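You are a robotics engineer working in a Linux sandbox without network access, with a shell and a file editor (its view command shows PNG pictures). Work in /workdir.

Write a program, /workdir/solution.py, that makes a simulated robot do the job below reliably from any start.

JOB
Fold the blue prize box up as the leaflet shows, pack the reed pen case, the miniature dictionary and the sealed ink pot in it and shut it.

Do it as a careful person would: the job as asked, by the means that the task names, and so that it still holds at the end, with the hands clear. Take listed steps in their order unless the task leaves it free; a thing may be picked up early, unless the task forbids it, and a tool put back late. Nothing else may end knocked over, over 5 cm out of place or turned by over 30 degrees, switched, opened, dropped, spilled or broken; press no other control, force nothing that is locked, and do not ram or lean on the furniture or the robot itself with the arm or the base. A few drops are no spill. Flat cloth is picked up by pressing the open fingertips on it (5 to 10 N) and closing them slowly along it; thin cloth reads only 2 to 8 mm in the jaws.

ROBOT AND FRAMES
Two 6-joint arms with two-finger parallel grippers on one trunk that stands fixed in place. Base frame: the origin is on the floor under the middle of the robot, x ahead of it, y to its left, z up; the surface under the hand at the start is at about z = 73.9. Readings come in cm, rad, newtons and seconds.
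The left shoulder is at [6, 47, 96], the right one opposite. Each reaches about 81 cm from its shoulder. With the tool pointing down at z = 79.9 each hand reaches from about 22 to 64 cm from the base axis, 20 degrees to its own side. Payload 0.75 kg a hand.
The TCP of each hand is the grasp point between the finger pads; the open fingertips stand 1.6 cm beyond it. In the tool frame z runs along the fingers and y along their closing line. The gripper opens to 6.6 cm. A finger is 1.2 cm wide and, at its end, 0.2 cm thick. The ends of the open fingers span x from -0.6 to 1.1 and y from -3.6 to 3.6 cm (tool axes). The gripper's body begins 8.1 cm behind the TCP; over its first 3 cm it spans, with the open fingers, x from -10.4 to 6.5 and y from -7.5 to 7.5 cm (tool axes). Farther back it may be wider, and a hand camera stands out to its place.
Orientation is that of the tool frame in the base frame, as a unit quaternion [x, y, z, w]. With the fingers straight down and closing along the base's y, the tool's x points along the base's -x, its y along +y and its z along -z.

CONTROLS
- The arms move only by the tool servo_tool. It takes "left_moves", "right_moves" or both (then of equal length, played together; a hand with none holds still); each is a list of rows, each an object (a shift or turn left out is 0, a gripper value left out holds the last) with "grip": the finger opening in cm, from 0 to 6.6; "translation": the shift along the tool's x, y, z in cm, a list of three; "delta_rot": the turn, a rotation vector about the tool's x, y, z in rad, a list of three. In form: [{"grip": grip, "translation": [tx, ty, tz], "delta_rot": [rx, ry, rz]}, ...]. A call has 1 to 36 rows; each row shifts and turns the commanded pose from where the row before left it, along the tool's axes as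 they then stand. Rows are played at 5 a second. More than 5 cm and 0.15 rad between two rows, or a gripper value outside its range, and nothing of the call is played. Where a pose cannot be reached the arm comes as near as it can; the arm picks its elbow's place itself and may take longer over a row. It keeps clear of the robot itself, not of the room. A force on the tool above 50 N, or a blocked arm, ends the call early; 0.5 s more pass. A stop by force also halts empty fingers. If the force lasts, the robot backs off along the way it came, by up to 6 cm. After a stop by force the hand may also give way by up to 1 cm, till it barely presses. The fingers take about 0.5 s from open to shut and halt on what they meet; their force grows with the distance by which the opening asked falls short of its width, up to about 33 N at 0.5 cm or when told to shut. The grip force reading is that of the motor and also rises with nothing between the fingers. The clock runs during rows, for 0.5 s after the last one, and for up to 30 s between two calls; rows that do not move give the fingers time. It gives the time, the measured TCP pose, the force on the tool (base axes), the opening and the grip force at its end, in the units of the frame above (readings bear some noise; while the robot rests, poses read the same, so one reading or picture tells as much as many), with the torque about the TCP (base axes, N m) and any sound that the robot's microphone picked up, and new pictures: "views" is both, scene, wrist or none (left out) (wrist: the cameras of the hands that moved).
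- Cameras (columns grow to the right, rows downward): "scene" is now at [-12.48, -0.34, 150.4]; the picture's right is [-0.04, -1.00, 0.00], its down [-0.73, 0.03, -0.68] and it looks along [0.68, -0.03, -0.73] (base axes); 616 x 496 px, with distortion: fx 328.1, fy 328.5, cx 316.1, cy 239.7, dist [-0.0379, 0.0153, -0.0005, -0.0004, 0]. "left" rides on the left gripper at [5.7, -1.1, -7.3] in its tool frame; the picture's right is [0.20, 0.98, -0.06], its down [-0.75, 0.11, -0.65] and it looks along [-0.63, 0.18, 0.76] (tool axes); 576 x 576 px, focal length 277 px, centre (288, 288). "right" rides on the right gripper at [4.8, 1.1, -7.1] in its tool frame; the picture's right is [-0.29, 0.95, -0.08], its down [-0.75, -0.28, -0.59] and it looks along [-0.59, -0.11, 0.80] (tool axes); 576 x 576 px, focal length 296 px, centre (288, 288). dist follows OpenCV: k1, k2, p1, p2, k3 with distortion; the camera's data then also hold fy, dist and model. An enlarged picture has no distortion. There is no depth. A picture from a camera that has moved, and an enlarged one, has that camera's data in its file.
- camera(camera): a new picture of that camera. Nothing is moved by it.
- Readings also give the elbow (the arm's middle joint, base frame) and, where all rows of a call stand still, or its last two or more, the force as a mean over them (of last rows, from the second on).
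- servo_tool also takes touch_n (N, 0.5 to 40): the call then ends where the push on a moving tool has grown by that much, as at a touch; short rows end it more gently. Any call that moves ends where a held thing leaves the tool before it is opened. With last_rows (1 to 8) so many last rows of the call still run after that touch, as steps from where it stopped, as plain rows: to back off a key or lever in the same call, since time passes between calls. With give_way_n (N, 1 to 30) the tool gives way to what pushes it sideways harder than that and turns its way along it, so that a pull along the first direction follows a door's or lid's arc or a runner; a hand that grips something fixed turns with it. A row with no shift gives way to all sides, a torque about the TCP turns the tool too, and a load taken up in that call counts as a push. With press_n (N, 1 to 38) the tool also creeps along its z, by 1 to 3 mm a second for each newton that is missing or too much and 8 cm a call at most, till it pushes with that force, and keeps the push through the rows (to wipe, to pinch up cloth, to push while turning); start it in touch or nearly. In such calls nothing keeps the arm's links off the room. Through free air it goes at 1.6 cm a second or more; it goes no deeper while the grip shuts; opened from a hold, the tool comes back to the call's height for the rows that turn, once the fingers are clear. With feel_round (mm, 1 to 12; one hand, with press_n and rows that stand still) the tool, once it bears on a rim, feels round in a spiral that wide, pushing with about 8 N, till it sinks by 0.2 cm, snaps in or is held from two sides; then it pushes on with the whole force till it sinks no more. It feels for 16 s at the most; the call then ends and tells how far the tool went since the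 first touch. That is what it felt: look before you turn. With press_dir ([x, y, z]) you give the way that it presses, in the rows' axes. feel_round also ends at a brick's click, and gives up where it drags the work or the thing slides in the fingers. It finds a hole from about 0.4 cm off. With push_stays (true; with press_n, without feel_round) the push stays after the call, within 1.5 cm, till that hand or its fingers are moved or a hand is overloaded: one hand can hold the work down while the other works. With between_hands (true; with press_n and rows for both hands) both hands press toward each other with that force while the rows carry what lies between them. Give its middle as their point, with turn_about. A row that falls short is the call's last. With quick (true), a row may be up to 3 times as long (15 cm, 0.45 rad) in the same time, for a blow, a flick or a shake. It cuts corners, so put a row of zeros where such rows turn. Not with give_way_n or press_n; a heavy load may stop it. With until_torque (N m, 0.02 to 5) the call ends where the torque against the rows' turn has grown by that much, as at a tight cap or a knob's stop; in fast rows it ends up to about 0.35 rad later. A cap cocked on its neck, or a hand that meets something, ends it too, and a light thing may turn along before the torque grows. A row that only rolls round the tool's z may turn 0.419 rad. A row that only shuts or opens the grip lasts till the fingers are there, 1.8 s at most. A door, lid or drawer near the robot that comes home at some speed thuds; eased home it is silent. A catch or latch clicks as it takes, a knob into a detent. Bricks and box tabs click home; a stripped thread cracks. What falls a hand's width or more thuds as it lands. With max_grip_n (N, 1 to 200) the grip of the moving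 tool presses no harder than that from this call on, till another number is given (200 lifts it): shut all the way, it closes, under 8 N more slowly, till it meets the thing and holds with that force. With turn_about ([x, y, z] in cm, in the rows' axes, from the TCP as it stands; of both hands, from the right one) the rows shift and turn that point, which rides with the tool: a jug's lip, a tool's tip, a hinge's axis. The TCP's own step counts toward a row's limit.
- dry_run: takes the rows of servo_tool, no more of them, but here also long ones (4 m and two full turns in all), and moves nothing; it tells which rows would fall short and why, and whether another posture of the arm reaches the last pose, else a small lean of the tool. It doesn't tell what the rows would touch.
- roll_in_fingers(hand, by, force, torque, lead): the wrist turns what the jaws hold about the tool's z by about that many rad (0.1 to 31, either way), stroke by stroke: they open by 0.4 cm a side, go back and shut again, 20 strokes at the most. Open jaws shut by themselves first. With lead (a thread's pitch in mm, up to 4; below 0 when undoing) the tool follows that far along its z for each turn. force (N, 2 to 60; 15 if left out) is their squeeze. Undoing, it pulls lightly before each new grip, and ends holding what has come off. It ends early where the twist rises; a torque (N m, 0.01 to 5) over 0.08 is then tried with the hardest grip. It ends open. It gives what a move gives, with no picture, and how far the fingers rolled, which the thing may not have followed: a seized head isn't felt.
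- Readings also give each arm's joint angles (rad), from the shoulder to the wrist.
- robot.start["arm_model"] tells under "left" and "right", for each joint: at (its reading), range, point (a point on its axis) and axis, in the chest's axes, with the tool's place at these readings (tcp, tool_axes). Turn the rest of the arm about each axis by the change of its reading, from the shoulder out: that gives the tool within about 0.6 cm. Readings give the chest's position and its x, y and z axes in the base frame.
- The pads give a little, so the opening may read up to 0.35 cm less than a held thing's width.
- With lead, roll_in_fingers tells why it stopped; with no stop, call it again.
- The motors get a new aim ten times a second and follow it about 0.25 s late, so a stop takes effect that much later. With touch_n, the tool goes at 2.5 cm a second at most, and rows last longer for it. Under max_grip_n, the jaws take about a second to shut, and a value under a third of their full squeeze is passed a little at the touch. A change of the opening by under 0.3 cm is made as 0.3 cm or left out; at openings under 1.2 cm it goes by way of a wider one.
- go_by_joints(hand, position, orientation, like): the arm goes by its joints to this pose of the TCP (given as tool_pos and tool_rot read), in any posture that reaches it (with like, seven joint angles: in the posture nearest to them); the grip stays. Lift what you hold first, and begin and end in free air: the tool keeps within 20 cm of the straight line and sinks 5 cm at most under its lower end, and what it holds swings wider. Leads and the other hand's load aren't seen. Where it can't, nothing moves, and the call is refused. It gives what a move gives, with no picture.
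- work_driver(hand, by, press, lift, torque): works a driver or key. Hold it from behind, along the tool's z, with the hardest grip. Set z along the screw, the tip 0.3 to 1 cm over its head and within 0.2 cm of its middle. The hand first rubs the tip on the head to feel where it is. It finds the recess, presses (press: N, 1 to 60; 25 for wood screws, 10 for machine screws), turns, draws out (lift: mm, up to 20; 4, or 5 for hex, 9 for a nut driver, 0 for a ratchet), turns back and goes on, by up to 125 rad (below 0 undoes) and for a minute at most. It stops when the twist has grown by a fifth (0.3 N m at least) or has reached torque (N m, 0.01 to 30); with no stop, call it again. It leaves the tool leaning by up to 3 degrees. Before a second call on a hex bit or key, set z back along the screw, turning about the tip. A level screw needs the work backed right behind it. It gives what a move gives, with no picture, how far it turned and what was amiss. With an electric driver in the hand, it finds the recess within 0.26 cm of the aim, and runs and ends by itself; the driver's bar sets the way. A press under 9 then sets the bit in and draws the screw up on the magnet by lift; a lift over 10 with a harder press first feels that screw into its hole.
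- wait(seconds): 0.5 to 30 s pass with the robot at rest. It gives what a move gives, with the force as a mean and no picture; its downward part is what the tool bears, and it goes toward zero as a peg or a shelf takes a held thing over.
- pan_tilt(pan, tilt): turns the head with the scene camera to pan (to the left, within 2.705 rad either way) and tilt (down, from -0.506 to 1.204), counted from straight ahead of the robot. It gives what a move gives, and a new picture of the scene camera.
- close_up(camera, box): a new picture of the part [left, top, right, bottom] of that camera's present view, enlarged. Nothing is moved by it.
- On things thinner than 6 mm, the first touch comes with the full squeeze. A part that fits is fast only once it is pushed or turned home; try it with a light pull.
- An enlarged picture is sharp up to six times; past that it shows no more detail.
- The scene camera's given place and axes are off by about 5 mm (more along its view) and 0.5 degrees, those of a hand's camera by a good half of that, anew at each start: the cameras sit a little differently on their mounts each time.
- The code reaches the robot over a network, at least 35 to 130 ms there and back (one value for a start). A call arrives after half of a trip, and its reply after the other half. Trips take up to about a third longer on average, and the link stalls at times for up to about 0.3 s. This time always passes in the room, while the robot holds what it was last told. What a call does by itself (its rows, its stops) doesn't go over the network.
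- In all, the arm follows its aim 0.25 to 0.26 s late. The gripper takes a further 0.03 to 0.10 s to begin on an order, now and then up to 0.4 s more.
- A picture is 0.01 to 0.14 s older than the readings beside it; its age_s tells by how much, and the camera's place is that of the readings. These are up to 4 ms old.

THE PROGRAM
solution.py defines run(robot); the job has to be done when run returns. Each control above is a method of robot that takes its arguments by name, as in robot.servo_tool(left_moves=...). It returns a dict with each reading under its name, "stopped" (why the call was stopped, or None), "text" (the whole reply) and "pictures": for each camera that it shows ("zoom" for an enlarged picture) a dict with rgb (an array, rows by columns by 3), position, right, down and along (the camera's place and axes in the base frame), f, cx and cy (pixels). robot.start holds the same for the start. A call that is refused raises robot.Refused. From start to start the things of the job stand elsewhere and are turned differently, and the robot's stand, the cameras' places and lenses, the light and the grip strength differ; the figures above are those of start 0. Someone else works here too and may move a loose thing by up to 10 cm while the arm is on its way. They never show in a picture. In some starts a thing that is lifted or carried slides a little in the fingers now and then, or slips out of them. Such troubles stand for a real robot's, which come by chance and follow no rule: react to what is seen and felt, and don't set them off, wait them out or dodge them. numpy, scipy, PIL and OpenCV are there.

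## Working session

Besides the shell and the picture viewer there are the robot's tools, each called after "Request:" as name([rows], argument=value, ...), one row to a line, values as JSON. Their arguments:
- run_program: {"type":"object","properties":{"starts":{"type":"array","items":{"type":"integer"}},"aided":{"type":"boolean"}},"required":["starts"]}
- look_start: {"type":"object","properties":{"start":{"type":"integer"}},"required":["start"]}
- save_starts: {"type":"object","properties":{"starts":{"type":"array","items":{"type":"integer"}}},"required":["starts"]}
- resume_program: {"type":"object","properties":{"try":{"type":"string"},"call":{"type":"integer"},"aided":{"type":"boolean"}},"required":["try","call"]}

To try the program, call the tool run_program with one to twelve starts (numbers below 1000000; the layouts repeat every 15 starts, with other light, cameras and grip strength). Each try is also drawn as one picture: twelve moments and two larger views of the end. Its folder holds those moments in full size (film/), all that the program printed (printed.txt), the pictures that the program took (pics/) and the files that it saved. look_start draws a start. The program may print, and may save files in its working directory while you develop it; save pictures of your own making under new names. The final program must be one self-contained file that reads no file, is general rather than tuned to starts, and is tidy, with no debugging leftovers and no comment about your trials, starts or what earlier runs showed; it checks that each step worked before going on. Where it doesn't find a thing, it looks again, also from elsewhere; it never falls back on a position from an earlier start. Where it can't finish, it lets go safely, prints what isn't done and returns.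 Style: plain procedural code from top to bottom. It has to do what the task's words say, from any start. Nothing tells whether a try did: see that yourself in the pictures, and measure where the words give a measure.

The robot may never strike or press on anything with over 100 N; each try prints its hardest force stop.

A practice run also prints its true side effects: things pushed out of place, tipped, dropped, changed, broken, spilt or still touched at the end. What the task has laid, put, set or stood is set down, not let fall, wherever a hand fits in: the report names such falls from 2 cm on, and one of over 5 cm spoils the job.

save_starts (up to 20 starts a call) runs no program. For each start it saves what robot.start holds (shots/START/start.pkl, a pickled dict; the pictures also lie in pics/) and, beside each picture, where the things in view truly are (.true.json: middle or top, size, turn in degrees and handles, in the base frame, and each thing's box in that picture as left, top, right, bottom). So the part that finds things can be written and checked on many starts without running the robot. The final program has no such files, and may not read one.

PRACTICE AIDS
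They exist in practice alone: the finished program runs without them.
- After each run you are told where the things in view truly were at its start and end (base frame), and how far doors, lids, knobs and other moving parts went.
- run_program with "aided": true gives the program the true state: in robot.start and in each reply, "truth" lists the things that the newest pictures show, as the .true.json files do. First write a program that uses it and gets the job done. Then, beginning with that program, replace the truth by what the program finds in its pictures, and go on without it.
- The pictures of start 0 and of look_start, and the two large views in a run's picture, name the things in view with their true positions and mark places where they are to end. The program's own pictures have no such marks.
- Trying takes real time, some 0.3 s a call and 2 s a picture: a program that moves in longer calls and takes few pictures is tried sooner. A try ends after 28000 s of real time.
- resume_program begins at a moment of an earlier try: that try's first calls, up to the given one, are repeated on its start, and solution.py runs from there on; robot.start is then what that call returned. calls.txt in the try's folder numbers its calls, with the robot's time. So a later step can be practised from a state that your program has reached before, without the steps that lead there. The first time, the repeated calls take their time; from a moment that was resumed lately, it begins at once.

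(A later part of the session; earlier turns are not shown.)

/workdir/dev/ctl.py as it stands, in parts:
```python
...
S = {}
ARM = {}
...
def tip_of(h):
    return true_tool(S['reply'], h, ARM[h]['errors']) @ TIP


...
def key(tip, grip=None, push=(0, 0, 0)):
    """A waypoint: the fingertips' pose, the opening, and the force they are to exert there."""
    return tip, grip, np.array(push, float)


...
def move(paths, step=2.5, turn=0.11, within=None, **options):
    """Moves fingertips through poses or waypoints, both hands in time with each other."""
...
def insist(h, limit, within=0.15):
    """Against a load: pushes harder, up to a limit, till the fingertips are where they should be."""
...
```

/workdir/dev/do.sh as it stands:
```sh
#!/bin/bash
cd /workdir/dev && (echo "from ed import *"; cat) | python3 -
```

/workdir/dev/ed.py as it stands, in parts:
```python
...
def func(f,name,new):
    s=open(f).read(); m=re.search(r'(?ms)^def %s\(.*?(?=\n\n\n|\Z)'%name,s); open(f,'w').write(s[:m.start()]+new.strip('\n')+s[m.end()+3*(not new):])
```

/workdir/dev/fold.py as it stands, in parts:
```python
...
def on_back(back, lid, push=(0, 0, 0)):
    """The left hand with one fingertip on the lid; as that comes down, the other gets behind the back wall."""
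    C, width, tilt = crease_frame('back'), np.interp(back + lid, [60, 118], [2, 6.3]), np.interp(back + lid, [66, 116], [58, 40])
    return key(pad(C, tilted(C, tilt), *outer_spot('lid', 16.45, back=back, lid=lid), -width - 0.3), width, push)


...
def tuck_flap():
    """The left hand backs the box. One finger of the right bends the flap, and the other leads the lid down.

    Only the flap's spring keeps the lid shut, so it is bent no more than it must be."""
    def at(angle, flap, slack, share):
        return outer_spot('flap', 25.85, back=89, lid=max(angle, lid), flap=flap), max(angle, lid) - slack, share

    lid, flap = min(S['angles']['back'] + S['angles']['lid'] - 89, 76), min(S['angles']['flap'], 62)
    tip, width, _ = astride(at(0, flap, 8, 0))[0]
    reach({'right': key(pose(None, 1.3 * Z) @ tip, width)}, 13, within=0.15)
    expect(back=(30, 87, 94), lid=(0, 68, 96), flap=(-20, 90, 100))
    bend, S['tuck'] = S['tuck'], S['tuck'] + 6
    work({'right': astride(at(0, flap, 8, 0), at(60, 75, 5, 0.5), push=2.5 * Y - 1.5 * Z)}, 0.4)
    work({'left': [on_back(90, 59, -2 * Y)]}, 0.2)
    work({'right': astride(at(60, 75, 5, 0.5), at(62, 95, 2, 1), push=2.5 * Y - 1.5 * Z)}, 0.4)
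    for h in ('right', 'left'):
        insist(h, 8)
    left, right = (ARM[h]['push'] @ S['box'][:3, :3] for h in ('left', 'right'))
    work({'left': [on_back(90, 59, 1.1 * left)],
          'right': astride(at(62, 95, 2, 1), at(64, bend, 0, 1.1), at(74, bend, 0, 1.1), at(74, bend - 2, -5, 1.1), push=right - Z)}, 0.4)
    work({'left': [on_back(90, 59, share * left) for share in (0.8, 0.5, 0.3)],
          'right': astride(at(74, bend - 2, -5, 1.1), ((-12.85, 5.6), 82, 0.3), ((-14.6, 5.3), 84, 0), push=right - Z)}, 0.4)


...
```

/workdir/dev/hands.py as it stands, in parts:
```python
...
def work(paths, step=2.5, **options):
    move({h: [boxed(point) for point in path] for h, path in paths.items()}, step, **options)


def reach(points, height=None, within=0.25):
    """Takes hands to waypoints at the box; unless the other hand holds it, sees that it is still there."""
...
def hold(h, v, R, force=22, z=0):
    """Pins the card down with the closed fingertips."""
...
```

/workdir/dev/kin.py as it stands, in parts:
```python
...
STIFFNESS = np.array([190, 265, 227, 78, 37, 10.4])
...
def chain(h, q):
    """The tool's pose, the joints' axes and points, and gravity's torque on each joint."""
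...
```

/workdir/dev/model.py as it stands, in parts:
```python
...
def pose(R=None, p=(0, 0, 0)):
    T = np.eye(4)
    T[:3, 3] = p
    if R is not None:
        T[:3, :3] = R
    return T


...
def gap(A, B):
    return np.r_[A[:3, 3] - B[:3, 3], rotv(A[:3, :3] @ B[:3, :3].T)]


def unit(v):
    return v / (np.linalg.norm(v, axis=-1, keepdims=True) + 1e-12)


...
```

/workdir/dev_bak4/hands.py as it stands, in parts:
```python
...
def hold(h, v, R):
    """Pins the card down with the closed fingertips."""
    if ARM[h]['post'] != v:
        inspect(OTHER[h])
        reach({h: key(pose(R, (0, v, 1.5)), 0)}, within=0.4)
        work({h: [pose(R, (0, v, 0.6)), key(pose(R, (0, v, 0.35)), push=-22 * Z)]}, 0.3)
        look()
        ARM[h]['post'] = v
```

```bash
cd /workdir && cat dev/e6.py dev/e1.py dev/dbg.py dev/sm.py dev/mk.py && cat dev/hands.py
```

```text
D.update(steps=1,maxfail=3,held=True)
_w3=work; _tf=tuck_flap
def tuck_flap():
    D['on']=1; _tf(); D['on']=0
def work(p,*a,**o):
    _w3(p,*a,**o)
    if D.get('on'):
        B=inv(S['box']); e={h:((B@tip_of(h))-(B@ARM[h]['goal']))[1:3,3].round(2) for h in SIDE}
        scene_picture(corners(S['box'],S['angles']),14); t=S['robot'].truth; f=S['robot'].fresh
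        log(list(p),'eR',e['right'],'eL',e['left'],ARM['right']['push'].round(1),ARM['left']['push'].round(1),'w %.1f/%.1f'%(width_of('right'),ARM['right']['grip']),*('%s %.0f%s'%(k,t[k]['now'],'?'*(k not in f)) for k in('back','lid','flap')),t['floor']['centre'][1])
D.update(rec=True,held=True,maxfail=8)
from steps import *
def draw(pic,T,ang={},fit=None,sc=1):
    im=cv2.resize(pic['rgb'],None,fx=sc,fy=sc,interpolation=cv2.INTER_CUBIC); F=frames(ang)
    if fit is None or 'k' not in fit:
      for n,q in PANELS.items():
        Q=apply(T@F[n],np.c_[q[3],np.zeros(len(q[3]))])
        if (Q[:,2]>1).all(): cv2.polylines(im,[((project(pic,Q)+.5)*sc*16-8).astype('i4')],True,(255,255,0),1,cv2.LINE_AA,4)
    else:
      for k,g in zip(fit['k'],fit['good']):
        p=project(pic,apply(T@F[NAMES[RIM_PANEL[k]]],RIM_POINT[k]))
        cv2.circle(im,tuple(((p+.5)*sc).astype(int)),1,(0,255,0) if g else (255,0,0),-1)
    return im
import pickle,base64,time
from PIL import Image
np.set_printoptions(precision=2,suppress=True,linewidth=200)
TN={'':'floor','inner wall':'inner','wall top':'top','front wall':'front','back wall':'back','lid':'lid','lid flap':'flap','left side':'near','right side':'far','left front ear':'near_fe','right front ear':'far_fe','left back ear':'near_be','right back ear':'far_be','left lid wing':'near_wing','right lid wing':'far_wing'}
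D=dict(done=0,skip=0,depth=0,stop=999,held=False,t0=time.time())
def log(*a):
    print(*a,file=open('log.txt','a'))
class Spy:
    def __init__(s,r): s.r=r; s.n=0; s.truth={}; s.fresh={}; s.start=r.start; s.Refused=r.Refused; s.note(r.start)
    def note(s,o):
        if o.get('truth') and o.get('pictures'):
            s.fresh={TN.get(t['name'].replace('blue prize box','').strip(),t['name']):t for t in o['truth']}
            for n in SIZES:
                if n in s.fresh and n in s.truth and np.abs(np.subtract(s.fresh[n]['centre'],s.truth[n]['centre'])).max()>.25 and D['done']<29:
                    t=s.fresh[n]; log('   THING',n.split()[-1],s.truth[n]['centre'],'->',t['centre'],t['yaw'],t.get('tilt'))
            s.truth.update(s.fresh)
    def __getattr__(s,n):
        f=getattr(s.r,n)
        def g(**k):
            s.n+=1; o=f(**k); s.note(o)
            if n not in('close_up','camera','dry_run','pan_tilt'):
                for l in o['text'].split('\n'):
                    if l.strip() and not l.startswith(('time_s','left_','right_','chest','head pan')) and 'joints allow' not in l and 'stops so far' not in l: log('   [%d %.0fs]'%(s.n,o['time_s']),l[:110])
            return o
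        return g
def ckpt(tag):
    pickle.dump(({k:v for k,v in S.items() if k not in('robot','check')},ARM,S['robot'].n,D['done'],S['robot'].truth),open('ck_%s_%d.pkl'%(tag,S['robot'].n),'wb'))
_begin=begin
def begin(robot):
    if 'BLOB' not in globals(): return _begin(Spy(robot))
    s,a,n,D['skip'],t=min((pickle.loads(base64.b64decode(b)) for b in BLOB),key=lambda c:sum(abs(joints(c[0]['reply'],h)-joints(robot.start,h)).sum() for h in SIDE)); S.update(tuck=106,clicks=0,squeezes=[10.5,7.5,13],locked={k:90 for k,v in s['angles'].items() if v==90 and s['angles']['front']==90}); S.update(s); ARM.update(a); S['robot']=Spy(robot); S['robot'].n=n; S['robot'].truth=t
_persist=persist
def persist(step,*args):
    top=D['depth']==0
    if top:
        D['done']+=1
        if D['done']<=D['skip']: return
        if D['done']>min(D['stop'],D['skip']+D.get('steps',99)): raise SystemExit
    tag=step.__name__+' '+' '.join(a.split()[-1] for a in args if isinstance(a,str))
    def f(*a):
        n=S['robot'].n
        if top: log('== %d %s #%d t%.0f real %.0f'%(D['done'],tag,n,S['reply']['time_s'],time.time()-D['t0']))
        try: ok=step(*a)
        except RuntimeError as e: log('   ERROR',tag,e); [rep(h) for h in SIDE if ARM[h]['post'] is None and ARM[h]['goal'][2,3]<95]; fail(); raise
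        if not ok: log('   FAILED',tag); print('failed',tag,S['robot'].n); fail()
        return ok
    f.__name__=step.__name__; D['depth']+=1
    try: _persist(f,*args)
    finally: D['depth']-=1
    if top: ckpt('%02d'%D['done'])
def fail():
    D['fails']=D.get('fails',0)+1
    if D['fails']>=D.get('maxfail',99): peek('failed'); raise SystemExit
def rep(h,tag=''):
    B=inv(S['box']); log('  ',tag,h,'goal',(B@ARM[h]['goal'])[:3,3],'at',(B@tip_of(h))[:3,3],'push',ARM[h]['push'].round(1),'F',S['reply'][h+'_wrist_force'],'w',width_of(h),S['reply'][h+'_grasp_force'])
_insist=insist
def insist(h,*a,**k): _insist(h,*a,**k); rep(h,'insist')
def edge_pts(p,step=1.0):
    p=np.array(p,float); out=[]
    for a,b in [(i,(i+1)%4) for i in range(4)]+[(4+i,4+(i+1)%4) for i in range(4)]+[(i,i+4) for i in range(4)]:
        out+=list(np.linspace(p[a],p[b],int(np.linalg.norm(p[a]-p[b])/step)+2))
    return np.array(out)
BLK=[ring(*b[:4],b[4])+ring(*b[:4],b[5]) for b in HAND_BLOCKS]
BODYP=np.concatenate([edge_pts(b) for b in BLK]); BODYS=[hull(b) for b in BLK]
FING=[ring(-0.2,.8,0,s*.26,1.78)+ring(-2.8,2.4,s*.6,s*3.3,-5.5) for s in (-1,1)]; FINGP=[edge_pts(f) for f in FING]; FINGS=[hull(f) for f in FING]
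def hand_geo(T,w):
    return apply(T,np.concatenate([BODYP,FINGP[0]-[0,w/2,0],FINGP[1]+[0,w/2,0]])), placed(np.array(BODYS+[placed(FINGS[0],pose(None,(0,-w/2,0))),placed(FINGS[1],pose(None,(0,w/2,0)))]),T)
def sdist(P,solids): return (solids[...,:3]@P.T+solids[...,3:]).max(1).min()
_command_for,_send=command_for,send; PEND={h:[] for h in SIDE}
def command_for(h,goal,grip,push):
    PEND[h].append((goal,grip)); return _command_for(h,goal,grip,push)
def send(commands,**o):
    check(commands); _send(commands,**o)
    if D.get('trace') and D['trace'](D['done']):
        for h in commands: rep(h,'#%d'%S['robot'].n)
def check(commands):
    n=max(map(len,commands.values())); m={}
    def low(k,v): m[k]=min(m.get(k,99),v)
    for i in list(range(n))[::-2]:
        G={}
        for h in SIDE:
            tip,w=PEND[h][i] if h in commands else (ARM[h]['goal'],ARM[h]['grip'])
            G[h]=hand_geo(reachable(h,tip)@inv(TIP),w)
            if h in commands:
                T=commands[h][i][0]; q=ik(h,T); P=hand_geo(T,w)[0]
                low(h+' slab',np.maximum(P[:,0]-17.8,P[:,2]-83.5).min()-1); low(h+' q5',np.degrees(q[4])-10); low(h+' lim',np.degrees(np.minimum(q-LOW,HIGH-q)[[0,3,4,5]].min())-4)
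                if 'box' in S:
                    low(h+' low',G[h][0][:len(BODYP),2].min()-S['box'][2,3]-1.5); low(h+' far',63.5-G[h][0][:,0].max())
                    low(h+' reach',spare(h,tip)+3*(tip[2,3]>S['box'][2,3]+6))
        low('hands',min(sdist(G['left'][0],G['right'][1]),sdist(G['right'][0],G['left'][1]))-1)
    for h in SIDE: PEND[h].clear()
    bad={k:round(float(v),1) for k,v in m.items() if v<-.05}
    old=S.get('bad',{}); S['bad']=bad
    if any(v<old.get(k,.3)-.3 for k,v in bad.items()): log('   CHECK',S['robot'].n+1,bad)
def true_box():
    r=S['robot']; f=r.truth['floor']; ys=[f['yaw']]
    for k,off in(('back',0),('front',180),('near',90),('far',-90)):
        if k in r.fresh: a=r.fresh[k]['axis']; ys.append((np.degrees(np.arctan2(a[1],a[0]))-off+180)%360-180)
    return pose(rz(np.radians(np.mean(ys))),f['centre'])
def record(pic,tag):
    r=S['robot']
    pickle.dump(dict(pic={k:v for k,v in pic.items() if k not in('soft','blue','linear','rgb')},png=cv2.imencode('.png',pic['rgb'])[1],S={k:({a:b for a,b in v.items() if a!='pictures'} if k=='reply' else v) for k,v in S.items() if k not in('robot','check')},ARM={h:{k:v for k,v in ARM[h].items() if k!='views'} for h in SIDE},fresh=r.fresh,truth=r.truth),open('s_%03d_%s.pkl'%(r.n,tag),'wb'))
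def changes():
    r=S['robot']; A={k:t['now'] for k,t in r.truth.items() if 'now' in t}; D['stale']=set(A)-set(r.fresh)
    old=D.setdefault('shown',{}); ch={k:v for k,v in A.items() if abs(v-old.get(k,0))>1.5}; old.update(ch)
    return A,' '.join('%s=%.0f'%kv for kv in sorted(ch.items()))
def peek(tag):
    scene_picture(corners(S['box'],S['angles']),14); r=S['robot']
    if r.truth: f=r.truth['floor']; log('  ',tag,'#%d'%r.n,changes()[1],f['centre'][:2],f['yaw'],f['tilt'] or '')
_wait=wait
def wait(s):
    _wait(s)
    if D['held'] and s>1: peek('held')
    if s==1: log('   let_go widths',width_of('left'),width_of('right'))
_fit_box=fit_box
def fit_box(pic,*a,**k): D['fit']=f=_fit_box(pic,*a,**k); D['pic']=pic; return f
_look=look
def look(**ranges):
    r=S['robot']; n=r.n; d=_look(**ranges); o='   look #%d%s d%.1f s%.2f (%.1f %.1f %.1f)'%(r.n,'!'*(r.n-n-1),d,D['fit']['share'],*S['box'][:2,3],yaw_of(S['box']))
    if D.get('rec'): record(D['pic'],'look')
    if not r.truth: log(o,' '.join('%s=%.0f'%(k,S['angles'][k]) for k in ranges)); return d
    if D['done']<=8 and d<.3: S['toff']=inv(S['scene'])@S['box']@inv(true_box())
    e=gap(S['box'],S['scene']@S.get('toff',np.eye(4))@true_box()); A,ch=changes()
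    bad=' '.join('%s %.0f/%.0f%s'%(k,v,A.get(k,0),'?'*(k in D['stale'])) for k,v in S['angles'].items() if abs(v-A.get(k,0))>(99 if k in('top','inner') and S['angles']['front']>80 else 2.5 if k in ranges else 9 if k in('top','inner') else 6) and (k not in D['stale'] or k in ranges))
    log(o,ch,'OFF %.1f %.1f %.1f'%(e[0],e[1],np.degrees(e[5])) if np.hypot(*e[:2])>.25 or abs(e[5])>.03 else '','EST '+bad if bad else '')
    return d
_sightings=sightings
def sightings(pic,name,own=None):
    f=_sightings(pic,name,own); r=S['robot']; o=''
    if D.get('rec'): record(pic,name.split()[-1])
    if f and name in r.truth and 'toff' in S:
        t=r.truth[name]; T=S['scene']@S['toff']; per=90 if name==POT else 180
        o='err %s %.0f'%((f[0]['pose'][:2,3]-apply(T,t['centre'])[:2]).round(1),(yaw_of(f[0]['pose'])-t['yaw']-yaw_of(T)-90*(name==BOOK)+per/2)%per-per/2)
    log('   see #%d'%r.n,own or 'scene',name.split()[-1],[int(t['cost']) for t in f],*([f[0]['pose'][:2,3].round(1),apply(inv(S['box']),f[0]['pose'][:3,3]).round(1),f[0]['size'].round(1)] if f else []),o)
    return f
_work=work
def work(paths,step=2.5,**o):
    c=D.get('chunk',{}).get(D['done'])
    if not c: return _work(paths,step,**o)
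    n=max(map(len,paths.values()))
    for i in range(0,n,c):
        _work({h:p[i:i+c] or p[-1:] for h,p in paths.items()},step,**o)
        for h in paths:
            rep(h)
            if D.get('wrist'): tipshot(h,D['wrist'])
        peek('row %d/%d'%(min(i+c,n),n))
def tipshot(h,s,r=55):
    p=S['robot'].start['pictures'].get(h) or dict(f=290,cx=288,cy=288)
    uv=project(dict(f=p['f'],cx=288,cy=288),apply(inv(ARM[h]['mount']),[.3,s*width_of(h)/2,1.5]))
    pic=S['robot'].close_up(camera=h,box=[int(v) for v in np.clip(np.r_[uv-r,uv+r],0,576)])['pictures']['zoom']
    Image.fromarray(pic['rgb']).save('w_%03d.png'%S['robot'].n)
import sys,re,glob
# sm.py RUN[_startN] first last : compact log, one line per attempt
a,b=(int(v) for v in (sys.argv[2:4] or (1,99)))
for d in sorted(glob.glob('/workdir/runs/%s*'%sys.argv[1])):
    print('#####',d.split('/')[-1]); out=[]; n=0
    for l in open(d+'/log.txt'):
        l=re.sub(r'EST *$','',re.sub(r'(top|inner) 90/\d+\?? ?','',l.strip())).strip()
        if l.startswith('=='):
            n=int(l.split()[1]); l=re.sub(r' t\d+ real \d+','',l[3:]); out.append([n,re.sub(' +',' ',l)]); continue
        m=re.match(r'look #(\d+!*) d(\S+) s(\S+) \((.*?)\)(.*)',l)
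        if m:
            l=' '.join(v for v in ['!'*m[1].count('!'),'d'+m[2] if float(m[2])>.35 else '','s'+m[3] if float(m[3])<.6 else '',m[5].strip()] if v)
        l=re.sub(r'(held|failed) #\d+ (.*?) *\[.*',r'(\2)',l)
        l=re.sub(r'THING (\w+) .* -> ',r'\1->',l)
        l=re.sub(r'see #\d+ (\w)\w+ (\w+) (\[.*?\]).*?(err.*|$)',r'\1\3\4',l)
        if re.match(r'\w\[\d+\]err \[ ?-?0\.[0-3]? +-?0\.[0-3]? ?\] -?[0-4]$',l): l=''
        m=re.match(r'insist \w+ goal \[(.*?)\] at \[(.*?)\] push \[(.*?)\] F (\[.*?\])',l)
        if m:
            g,t,p=([float(v) for v in m[i].split()] for i in (1,2,3)); l='ins e(%s) p%.0f'%(' '.join('%.1f'%(y-x) for x,y in zip(g,t)),sum(v*v for v in p)**.5)
        l=re.sub(r'\(the readings.*|the force on the tool passed its limit at|; the commanded.*','',l)
        if l and not l.startswith('ERROR') or 'stopped' not in l and l: out[-1].append(re.sub(' +',' ',l))
    for o in out:
        if a<=o[0]<=b and len(o)>2: print(' | '.join(o[1:]))
import sys,base64,re,os
# mk.py exp.py [ckpt.pkl]
os.chdir('/workdir/dev')
parts=[f for f in ['model.py','kin.py','see.py','ctl.py','calib.py','things.py','hands.py','pack.py','fold.py','steps.py'] if os.path.exists(f)]
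if sys.argv[1]!='final': parts+=['dbg.py',sys.argv[1]]
s=''.join(open(f).read() for f in parts)
s=re.sub(r'(?m)^from (model|kin|see|ctl|calib|things|hands|pack|fold|steps|dbg) import \*\n','',s)
if len(sys.argv)>2: s+='\nBLOB=%r\n'%[base64.b64encode(open('/workdir/'+f,'rb').read()) for f in sys.argv[2:]]
compile(s,'s','exec'); open('../solution.py','w').write(s)
from things import *
# ---------------------------------------------------------------- working at the box

OTHER = {'left': 'right', 'right': 'left'}


class GiveUp(Exception):
    pass


def persist(step, *args):
    """Repeats a step till it tells that it has worked."""
    what = ' '.join([step.__name__, *(a for a in args if isinstance(a, str))]).replace('_', ' ')
    troubled = False
    for _ in range(6):
        try:
            if troubled:
                let_go()
                S['moved'] = {**{name: (max(a - 16, min(a, 0)), a + 16) for name, a in S['angles'].items() if name not in S['locked']}, **S['moved']}
                inspect()
            troubled = False
            if step(*args):
                return
        except (RuntimeError, S['robot'].Refused) as trouble:
            print(f'{what}: {trouble}')
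            troubled = True
    raise GiveUp(what)


def let_go():
    """Takes all force off, puts back what a hand still carries, and draws the hands away."""
    wait(1)
    for h, arm in ARM.items():
        origin, arm['load'] = arm['load'], None
        if origin is not None and width_of(h) > 1.5:
            travel({h: key(origin)}, within=9)
        if arm['post'] not in ('aside', *RESTS):
            here, width = tip_of(h), width_of(h) + 1.5
            move({h: [here] + [key(here, width)] * 3 + [here @ pose(None, -5 * Z)]}, step=1, max_grip_n=200)
    rest()


def boxed(point):
    """A waypoint of the box's frame in the base frame."""
    tip, grip, push = as_key(point)
    return key(S['box'] @ tip, grip, S['box'][:3, :3] @ push)


def work(paths, step=2.5, **options):
    move({h: [boxed(point) for point in path] for h, path in paths.items()}, step, **options)


def reach(points, height=None, within=0.25):
    """Takes hands to waypoints at the box; unless the other hand holds it, sees that it is still there."""
    height = height or clear_height()
    if any(ARM[h]['push'].any() for h in SIDE if h not in points):
        return travel({h: boxed(point) for h, point in points.items()}, height, within)
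    travel({h: key(raised(boxed(point)[0], height), point[1]) for h, point in points.items()}, height, 9)
    if look() < 3:
        work({h: [point] for h, point in points.items()}, within=within)
        if look() < 0.5:
            return
    raise RuntimeError('the box has moved')


def aside(*hands):
    goals = {h: boxed(pose(aim(-90 * SIDE[h], 15, 180), (-3, 4 + 24 * SIDE[h], 11))) for h in hands
             if ARM[h]['post'] not in ('aside', RESTS[0])}
    if goals:
        travel(goals, within=9)
    for h in goals:
        ARM[h]['post'] = 'aside'


def expect(**creases):
    """Notes the creases about to move, with the least, the likely and the largest angle that each may then have."""
    S['angles'].update({name: likely for name, (_, likely, _) in creases.items()})
    S['moved'] = {name: (low, high) for name, (low, _, high) in creases.items()}


def inspect(*hands):
    """Takes these hands out of the view and measures the creases that have moved."""
    aside(*hands)
    look(**S['moved'])
    S['moved'] = {}
    return S['angles']


def hold(h, v, R, force=22, z=0):
    """Pins the card down with the closed fingertips."""
    if ARM[h]['post'] != v:
        inspect(OTHER[h])
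        reach({h: key(pose(R, (0, v, z + 1.5)), 0)}, within=0.15 if z else 0.4)
        work({h: [pose(R, (0, v, z + 0.6)), *(key(pose(R, (0, v, z + 0.35)), push=-k * force * Z) for k in (0.4, 0.8, 1))]}, 0.3)
        look()
        ARM[h]['post'] = v
```

```bash
cd /workdir && cat runs/094_start62/log.txt | cut -c1-260 | tail -60
```

```text
== 29 shut_lid  #532 t971 real 0
   look #533 d0.0 s0.72 (39.6 -6.1 0.6) back=44 far=90 far_be=86 far_fe=90 far_wing=93 flap=58 front=89 inner=91 near=90 near_be=86 near_fe=90 near_wing=90 top=88  
   look #535 d0.0 s0.72 (39.6 -6.1 0.6)   
   look #539 d0.0 s0.73 (39.6 -6.1 0.6)   
   look #545 d0.3 s0.85 (39.5 -6.3 0.1) back=91 lid=62 near_be=90  
['right'] eR [0.23 0.48] eL [-0.12 -0.04] [-0.   1.2 -0.8] [ 0.  -1.5 -1.5] w 4.6/4.7 back 90 lid 63 flap 68 -6.3
['left'] eR [0.27 0.5 ] eL [-0.09 -0.08] [-0.   1.2 -0.8] [ 0. -2.  0.] w 4.6/4.7 back 90 lid 63 flap 68 -6.3
['right'] eR [0.2  0.53] eL [-0.06 -0.06] [-0.   2.5 -1.5] [ 0. -2.  0.] w 3.8/3.8 back 89 lid 64 flap 90 -6.3
   insist right goal [ 0.   -3.62  8.54] at [ 0.07 -3.69  8.03] push [ 1.1  4.5 -6.5] F [1.6, -2.1, 3.6] w 3.78 0.4
   insist left goal [0.   4.54 5.14] at [-0.12  4.52  5.11] push [ 0. -2.  0.] F [1.8, -1.1, -4.6] w 6.29 0.9
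['left', 'right'] eR [-0.23 -0.76] eL [-0.01 -0.02] [ 1.2  5.  -8.2] [ 0.  -2.2  0. ] w 2.7/2.6 back 86 lid 86 flap 90 -6.4
['left', 'right'] eR [-0.14 -0.02] eL [-0.01 -0.11] [0. 0. 0.] [ 0.  -0.6  0. ] w 4.8/4.7 back 86 lid 87 flap 90 -6.5
   held #567 back=87 flap=84 lid=96 [39.4, -6.6] -1.0 
   held #573  [39.3, -6.7] -1.0 
   look #574 d0.5 s0.84 (39.3 -6.7 -1.2)   
```

```bash
cd /workdir && cp -r dev dev_bak6 && grep -n "insist(" dev/*.py | grep -v dbg && grep -n "hold(" dev/fold.py dev/pack.py && dev/do.sh <<'E'
func('ctl.py','insist','''def insist(h, limit, along=np.eye(3), within=0.15):
    """Against a load: pushes harder along these axes, up to a limit, till the fingertips are where they should be."""
    arm, along = ARM[h], np.atleast_2d(along)
    for _ in range(3):
        error = along @ gap(arm['goal'], tip_of(h))[:3]
        if np.linalg.norm(error) < within or np.linalg.norm(arm['push']) > limit - 0.1:
            break
        _, axes, points, _ = chain(h, arm['q'])
        J = np.cross(axes, arm['goal'][:3, 3] - points) @ along.T
        push = arm['push'] + np.linalg.solve(J.T / STIFFNESS @ J / 100, error) @ along
        move({h: [key(arm['goal'], push=push * min(1, limit / np.linalg.norm(push)))]})
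''')
sub('fold.py',"""    for h in ('right', 'left'):
        insist(h, 8)
""","""    insist('right', 7, S['box'][:3, :3] @ unit(2 * Y - Z))
    insist('left', 7, S['box'][:3, 1])
""")
sub('fold.py',"push=right - Z)}, 0.4)\n    work({'left': [on_back(90, 59, share","push=right)}, 0.4)\n    work({'left': [on_back(90, 59, share")
sub('fold.py',"push=right - Z)","push=right)")
sub('hands.py',"def hold(h, v, R, force=22, z=0):","def hold(h, v, R, force=22):")
sub('hands.py',"reach({h: key(pose(R, (0, v, z + 1.5)), 0)}, within=0.15 if z else 0.4)","reach({h: key(pose(R, (0, v, 1.5)), 0)}, within=0.4)")
sub('hands.py',"(0, v, z + 0.6)","(0, v, 0.6)")
sub('hands.py',"(0, v, z + 0.35)","(0, v, 0.35)")
E
grep -n "insist(" dev/fold.py dev/pack.py; cat dev/res.sh; ls runs/078_start6[12]/ck_28* runs/078_start70/ck_28* runs/068_start{48,59}/ck_28*
```

```text
dev/ctl.py:144:def insist(h, limit, within=0.15):
dev/fold.py:147:    insist(h, force)
dev/fold.py:336:        insist(h, 8)
dev/fold.py:138:    hold(OTHER[h], *wall['hold'])
dev/fold.py:167:    hold(OTHER[h], *(SIDE_WALL['hold'] if h == 'right' else (-10, aim(80, 18, 180))))
dev/fold.py:188:    hold('left', 2.2, aim(-90, 40, -90))
dev/fold.py:246:    hold('left', 2.2, aim(-90, 40, -90))
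dev/fold.py:147:    insist(h, force)
dev/fold.py:335:    insist('right', 7, S['box'][:3, :3] @ unit(2 * Y - Z))
dev/fold.py:336:    insist('left', 7, S['box'][:3, 1])
#!/bin/bash
# res.sh 'run1 run2 (globs)' ck 'python settings'  -> builds solution.py for resume_program
cd /workdir; f=$(for r in $1; do ls runs/$r/ck_$2_*.pkl; done); echo "$3" > dev/e2.py; python3 dev/mk.py e2.py $f; echo $f
runs/068_start48/ck_28_604.pkl
runs/068_start59/ck_28_540.pkl
runs/078_start61/ck_28_525.pkl
runs/078_start62/ck_28_532.pkl
runs/078_start70/ck_28_609.pkl
```

```bash
cd /workdir && grep -n "hold=" dev/fold.py && sed -n 318,343p dev/fold.py && python3 dev/mk.py e6.py runs/068_start48/ck_28_604.pkl runs/068_start59/ck_28_540.pkl runs/078_start61/ck_28_525.pkl runs/078_start62/ck_28_532.pkl runs/078_start70/ck_28_609.pkl && ls runs | tail -3
```

```text
12:SIDE_WALL = dict(hand='right', length=4.32, place=WORK, hold=(4.8, aim(-80, 28, 180)),
14:WING = dict(hand='left', length=3.5, place=PACK, hold=(12, aim(90, 29, 90), 28),
17:             flap=dict(WING, hold=(14, aim(90, 32, 90), 26), push=(0, aim(-90, 15, -90), 12), bend=99, want=59, least=48))


def tuck_flap():
    """The left hand backs the box. One finger of the right bends the flap, and the other leads the lid down.

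    Only the flap's spring keeps the lid shut, so it is bent no more than it must be."""
    def at(angle, flap, slack, share):
        return outer_spot('flap', 25.85, back=89, lid=max(angle, lid), flap=flap), max(angle, lid) - slack, share

    lid, flap = min(S['angles']['back'] + S['angles']['lid'] - 89, 76), min(S['angles']['flap'], 62)
    tip, width, _ = astride(at(0, flap, 8, 0))[0]
    reach({'right': key(pose(None, 1.3 * Z) @ tip, width)}, 13, within=0.15)
    expect(back=(30, 87, 94), lid=(0, 68, 96), flap=(-20, 90, 100))
    bend, S['tuck'] = S['tuck'], S['tuck'] + 6
    work({'right': astride(at(0, flap, 8, 0), at(60, 75, 5, 0.5), push=2.5 * Y - 1.5 * Z)}, 0.4)
    work({'left': [on_back(90, 59, -2 * Y)]}, 0.2)
    work({'right': astride(at(60, 75, 5, 0.5), at(62, 95, 2, 1), push=2.5 * Y - 1.5 * Z)}, 0.4)
    insist('right', 7, S['box'][:3, :3] @ unit(2 * Y - Z))
    insist('left', 7, S['box'][:3, 1])
    left, right = (ARM[h]['push'] @ S['box'][:3, :3] for h in ('left', 'right'))
    work({'left': [on_back(90, 59, 1.1 * left)],
          'right': astride(at(62, 95, 2, 1), at(64, bend, 0, 1.1), at(74, bend, 0, 1.1), at(74, bend - 2, -5, 1.1), push=right)}, 0.4)
    work({'left': [on_back(90, 59, share * left) for share in (0.8, 0.5, 0.3)],
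          'right': astride(at(74, bend - 2, -5, 1.1), ((-12.85, 5.6), 82, 0.3), ((-14.6, 5.3), 84, 0), push=right)}, 0.4)


092_start60
093_start62
094_start62
```

Request:
resume_program(try="078_start61", call=525, aided=true)

```text
start 61: the program ran to its end; ended at 1052 s after 40 calls; force stops 0; side effects: none; picture: runs/095_start61/film.png
truly, at the start (base frame, cm): blue prize box middle [43.0, -15.3, 74.6], turned -11.0 degrees; reed pen case middle [52.8, 30.1, 75.5], turned -13.0 degrees; blue prize box inside top [43.1, -15.1, 74.7], turned -11.0 degrees; miniature dictionary middle [60.3, -39.3, 75.7], turned -96.0 degrees; sealed ink pot middle [45.2, -38.2, 76.1], turned -104.0 degrees; blue prize box left lid wing middle [36.8, 3.7, 74.6], turned to 0.0 degrees (shut 90.0, open 0.0); blue prize box inner wall middle [40.4, -28.8, 74.6], turned to 0.0 degrees (shut 90.0, open 0.0); blue prize box wall top middle [40.8, -26.4, 74.6], turned to -0.0 degrees (shut 90.0, open 0.0); blue prize box left back ear middle [34.2, -4.6, 74.6], turned to 0.0 degrees (shut 90.0, open 0.0); blue prize box front wall middle [41.3, -24.0, 74.6], turned to -0.0 degrees (shut 90.0, open 0.0); blue prize box lid middle [46.4, 1.5, 74.6], turned to -0.0 degrees (shut 90.0, open 0.0); blue prize box left front ear middle [30.7, -22.1, 74.6], turned to -0.0 degrees (shut 90.0, open 0.0); blue prize box lid flap middle [47.9, 9.2, 74.6], turned to 0.0 degrees (shut 90.0, open 0.0); blue prize box right front ear middle [51.9, -26.3, 74.6], turned to -0.0 degrees (shut 90.0, open 0.0); blue prize box back wall middle [44.8, -6.6, 74.6], turned to -0.0 degrees (shut 90.0, open 0.0); blue prize box left side middle [32.4, -13.2, 74.6], turned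 to 0.0 degrees (shut 90.0, open 0.0)
truly, at the end (base frame, cm): blue prize box middle [38.6, -5.6, 74.6], turned 1.0 degrees; reed pen case middle [38.9, -1.1, 75.8], turned 1.0 degrees; blue prize box inside top [38.6, -5.5, 74.7], turned 1.0 degrees; blue prize box wall top middle [38.7, -12.0, 78.9], turned to 79.9 degrees (shut 90.0, open 0.0); blue prize box left front ear middle [32.7, -12.1, 76.8], turned to 89.5 degrees (shut 90.0, open 0.0); blue prize box front wall middle [38.7, -12.3, 76.7], turned to 89.4 degrees (shut 90.0, open 0.0); blue prize box inner wall middle [38.7, -11.6, 76.9], turned to 99.0 degrees (shut 90.0, open 0.0); blue prize box lid flap middle [38.7, -11.2, 77.1], turned to 86.5 degrees (shut 90.0, open 0.0); blue prize box right front ear middle [44.7, -11.8, 76.8], turned to 89.5 degrees (shut 90.0, open 0.0); blue prize box left side middle [29.9, -5.8, 76.7], turned to 89.1 degrees (shut 90.0, open 0.0); blue prize box left lid wing middle [30.4, -5.4, 77.2], turned to 93.5 degrees (shut 90.0, open 0.0); blue prize box lid middle [38.5, -4.9, 78.8], turned to 93.0 degrees (shut 90.0, open 0.0); wooden spindle middle [31.4, -82.0, 82.4], turned -109.0 degrees
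truly, parts that move: blue prize box left lid wing turns from 90 (shut) to 0 (open) degrees: 0 at the start, 0 to 160.3 on the way, 93.5 at the end; blue prize box inner wall turns from 90 (shut) to 0 (open) degrees: 0 at the start, 0 to 123.4 on the way, 99 at the end; blue prize box wall top turns from 90 (shut) to 0 (open) degrees: -0 at the start, -0 to 85.4 on the way, 79.9 at the end; blue prize box left back ear turns from 90 (shut) to 0 (open) degrees: 0 at the start, -26.2 to 146.9 on the way, 90.9 at the end; blue prize box front wall turns from 90 (shut) to 0 (open) degrees: -0 at the start, -0.1 to 90.7 on the way, 89.4 at the end; blue prize box lid turns from 90 (shut) to 0 (open) degrees: -0 at the start, -0.1 to 93 on the way, 93 at the end; blue prize box left front ear turns from 90 (shut) to 0 (open) degrees: -0 at the start, -26.2 to 148.7 on the way, 89.5 at the end; blue prize box lid flap turns from 90 (shut) to 0 (open) degrees: 0 at the start, 0 to 99.2 on the way, 86.5 at the end
The box is folded, packed and shut.
```

Request:
resume_program(try="078_start70", call=609, aided=true)

```text
start 70: the program ran to its end; ended at 1147 s after 41 calls; force stops 2, the hardest at 50 N; side effects: none; picture: runs/096_start70/film.png
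truly, at the start (base frame, cm): blue prize box middle [42.3, -16.5, 74.7], turned -9.0 degrees; reed pen case middle [52.0, 20.1, 75.7], turned -10.0 degrees; blue prize box inside top [42.3, -16.4, 74.9], turned -9.0 degrees; miniature dictionary middle [60.5, -35.7, 75.9], turned -59.0 degrees; sealed ink pot middle [34.9, -35.3, 76.2], turned -122.0 degrees; blue prize box left back ear middle [33.0, -6.2, 74.7], turned to 0.0 degrees (shut 90.0, open 0.0); blue prize box left lid wing middle [35.3, 2.2, 74.7], turned to 0.0 degrees (shut 90.0, open 0.0); blue prize box inner wall middle [40.2, -30.1, 74.7], turned to 0.0 degrees (shut 90.0, open 0.0); blue prize box wall top middle [40.6, -27.7, 74.7], turned to -0.0 degrees (shut 90.0, open 0.0); blue prize box front wall middle [40.9, -25.2, 74.7], turned to -0.0 degrees (shut 90.0, open 0.0); blue prize box left side middle [31.6, -14.9, 74.7], turned to 0.0 degrees (shut 90.0, open 0.0); blue prize box lid middle [44.9, 0.4, 74.7], turned to -0.0 degrees (shut 90.0, open 0.0); blue prize box back wall middle [43.7, -7.8, 74.7], turned to -0.0 degrees (shut 90.0, open 0.0); blue prize box right front ear middle [51.6, -27.1, 74.7], turned to -0.0 degrees (shut 90.0, open 0.0); blue prize box left front ear middle [30.2, -23.8, 74.7], turned to -0.0 degrees (shut 90.0, open 0.0); blue prize box lid flap middle [46.2, 8.2, 74.7], turned to 0.0 degrees (shut 90.0, open 0.0)
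truly, at the end (base frame, cm): blue prize box middle [38.9, -6.2, 74.7], turned 1.0 degrees; reed pen case middle [39.1, -1.7, 76.0], turned 1.0 degrees; blue prize box inside top [38.9, -6.1, 74.9], turned 1.0 degrees; blue prize box wall top middle [39.1, -12.6, 79.1], turned to 81.0 degrees (shut 90.0, open 0.0); blue prize box left front ear middle [33.1, -12.7, 76.9], turned to 89.5 degrees (shut 90.0, open 0.0); blue prize box front wall middle [39.1, -12.9, 76.9], turned to 89.4 degrees (shut 90.0, open 0.0); blue prize box inner wall middle [39.1, -12.2, 77.0], turned to 98.0 degrees (shut 90.0, open 0.0); blue prize box lid flap middle [39.0, -11.8, 77.2], turned to 86.1 degrees (shut 90.0, open 0.0); blue prize box left side middle [30.3, -6.4, 76.9], turned to 89.1 degrees (shut 90.0, open 0.0); blue prize box left lid wing middle [30.8, -6.0, 77.4], turned to 92.4 degrees (shut 90.0, open 0.0); blue prize box lid middle [38.9, -5.5, 79.0], turned to 93.4 degrees (shut 90.0, open 0.0)
truly, parts that move: blue prize box left back ear turns from 90 (shut) to 0 (open) degrees: 0 at the start, -2.9 to 147.5 on the way, 89.5 at the end; blue prize box left lid wing turns from 90 (shut) to 0 (open) degrees: 0 at the start, 0 to 158.5 on the way, 92.4 at the end; blue prize box inner wall turns from 90 (shut) to 0 (open) degrees: 0 at the start, 0 to 124.7 on the way, 98 at the end; blue prize box wall top turns from 90 (shut) to 0 (open) degrees: -0 at the start, -0 to 85.1 on the way, 81 at the end; blue prize box front wall turns from 90 (shut) to 0 (open) degrees: -0 at the start, -0.1 to 90.7 on the way, 89.4 at the end; blue prize box left side turns from 90 (shut) to 0 (open) degrees: 0 at the start, 0 to 135.8 on the way, 89.1 at the end; blue prize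 box lid turns from 90 (shut) to 0 (open) degrees: -0 at the start, -0.1 to 93.4 on the way, 93.4 at the end; blue prize box back wall turns from 90 (shut) to 0 (open) degrees: -0 at the start, -0.6 to 90.6 on the way, 87.2 at the end
The box is folded, packed and shut.
```

Request:
resume_program(try="078_start62", call=532, aided=true)

```text
start 62: the program ran to its end; ended at 1043 s after 39 calls; force stops 0; side effects: none; picture: runs/097_start62/film.png
truly, at the start (base frame, cm): blue prize box middle [44.9, -3.7, 73.3], turned -10.0 degrees; reed pen case middle [47.9, 38.5, 74.3], turned 14.0 degrees; blue prize box inside top [44.9, -3.5, 73.5], turned -10.0 degrees; miniature dictionary middle [58.4, -27.9, 74.6], turned -91.0 degrees; sealed ink pot middle [38.2, -31.2, 74.9], turned -74.0 degrees; blue prize box left lid wing middle [38.2, 15.1, 73.3], turned to 0.0 degrees (shut 90.0, open 0.0); blue prize box lid middle [47.8, 13.2, 73.3], turned to -0.0 degrees (shut 90.0, open 0.0); blue prize box left back ear middle [35.7, 6.8, 73.3], turned to 0.0 degrees (shut 90.0, open 0.0); blue prize box inner wall middle [42.5, -17.2, 73.3], turned to 0.0 degrees (shut 90.0, open 0.0); blue prize box lid flap middle [49.2, 20.9, 73.3], turned to 0.0 degrees (shut 90.0, open 0.0); blue prize box wall top middle [42.9, -14.8, 73.3], turned to -0.0 degrees (shut 90.0, open 0.0); blue prize box back wall middle [46.4, 5.0, 73.3], turned to -0.0 degrees (shut 90.0, open 0.0); blue prize box front wall middle [43.3, -12.4, 73.3], turned to -0.0 degrees (shut 90.0, open 0.0); blue prize box left front ear middle [32.6, -10.7, 73.3], turned to -0.0 degrees (shut 90.0, open 0.0); blue prize box left side middle [34.2, -1.8, 73.3], turned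 to 0.0 degrees (shut 90.0, open 0.0); blue prize box right lid wing middle [57.5, 11.7, 73.3], turned to 0.0 degrees (shut 90.0, open 0.0)
truly, at the end (base frame, cm): blue prize box middle [39.3, -7.1, 73.3], turned 0.0 degrees; blue prize box inside top [39.3, -7.0, 73.5], turned 0.0 degrees; blue prize box wall top middle [39.3, -13.5, 77.7], turned to 87.7 degrees (shut 90.0, open 0.0); blue prize box front wall middle [39.3, -13.8, 75.5], turned to 89.3 degrees (shut 90.0, open 0.0); blue prize box inner wall middle [39.3, -13.1, 75.6], turned to 91.3 degrees (shut 90.0, open 0.0); blue prize box lid flap middle [39.3, -12.6, 75.3], turned to 83.9 degrees (shut 90.0, open 0.0); blue prize box left side middle [30.6, -7.2, 75.5], turned to 89.7 degrees (shut 90.0, open 0.0); blue prize box left lid wing middle [31.1, -6.7, 75.7], turned to 89.4 degrees (shut 90.0, open 0.0); blue prize box lid middle [39.3, -6.4, 77.3], turned to 95.6 degrees (shut 90.0, open 0.0)
truly, parts that move: blue prize box left lid wing turns from 90 (shut) to 0 (open) degrees: 0 at the start, 0 to 89.7 on the way, 89.4 at the end; blue prize box lid turns from 90 (shut) to 0 (open) degrees: -0 at the start, -0 to 95.6 on the way, 95.6 at the end; blue prize box left back ear turns from 90 (shut) to 0 (open) degrees: 0 at the start, 0 to 90.1 on the way, 89.7 at the end; blue prize box inner wall turns from 90 (shut) to 0 (open) degrees: 0 at the start, 0 to 91.3 on the way, 91.3 at the end; blue prize box lid flap turns from 90 (shut) to 0 (open) degrees: 0 at the start, 0 to 92.9 on the way, 83.9 at the end; blue prize box wall top turns from 90 (shut) to 0 (open) degrees: -0 at the start, -0 to 87.8 on the way, 87.7 at the end; blue prize box back wall turns from 90 (shut) to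 0 (open) degrees: -0 at the start, -0 to 90.6 on the way, 87.3 at the end; blue prize box front wall turns from 90 (shut) to 0 (open) degrees: -0 at the start, -0 to 90.6 on the way, 89.3 at the end
The box is folded, packed and shut.
```

```bash
cd /workdir && python3 dev/mk.py e0.py && timeout 500 python3 dev/fake.py 3 | tail -3; python3 dev/mk.py e1.py
```

```text
The box is folded, packed and shut.
time 735.3999999999996 calls 259
```

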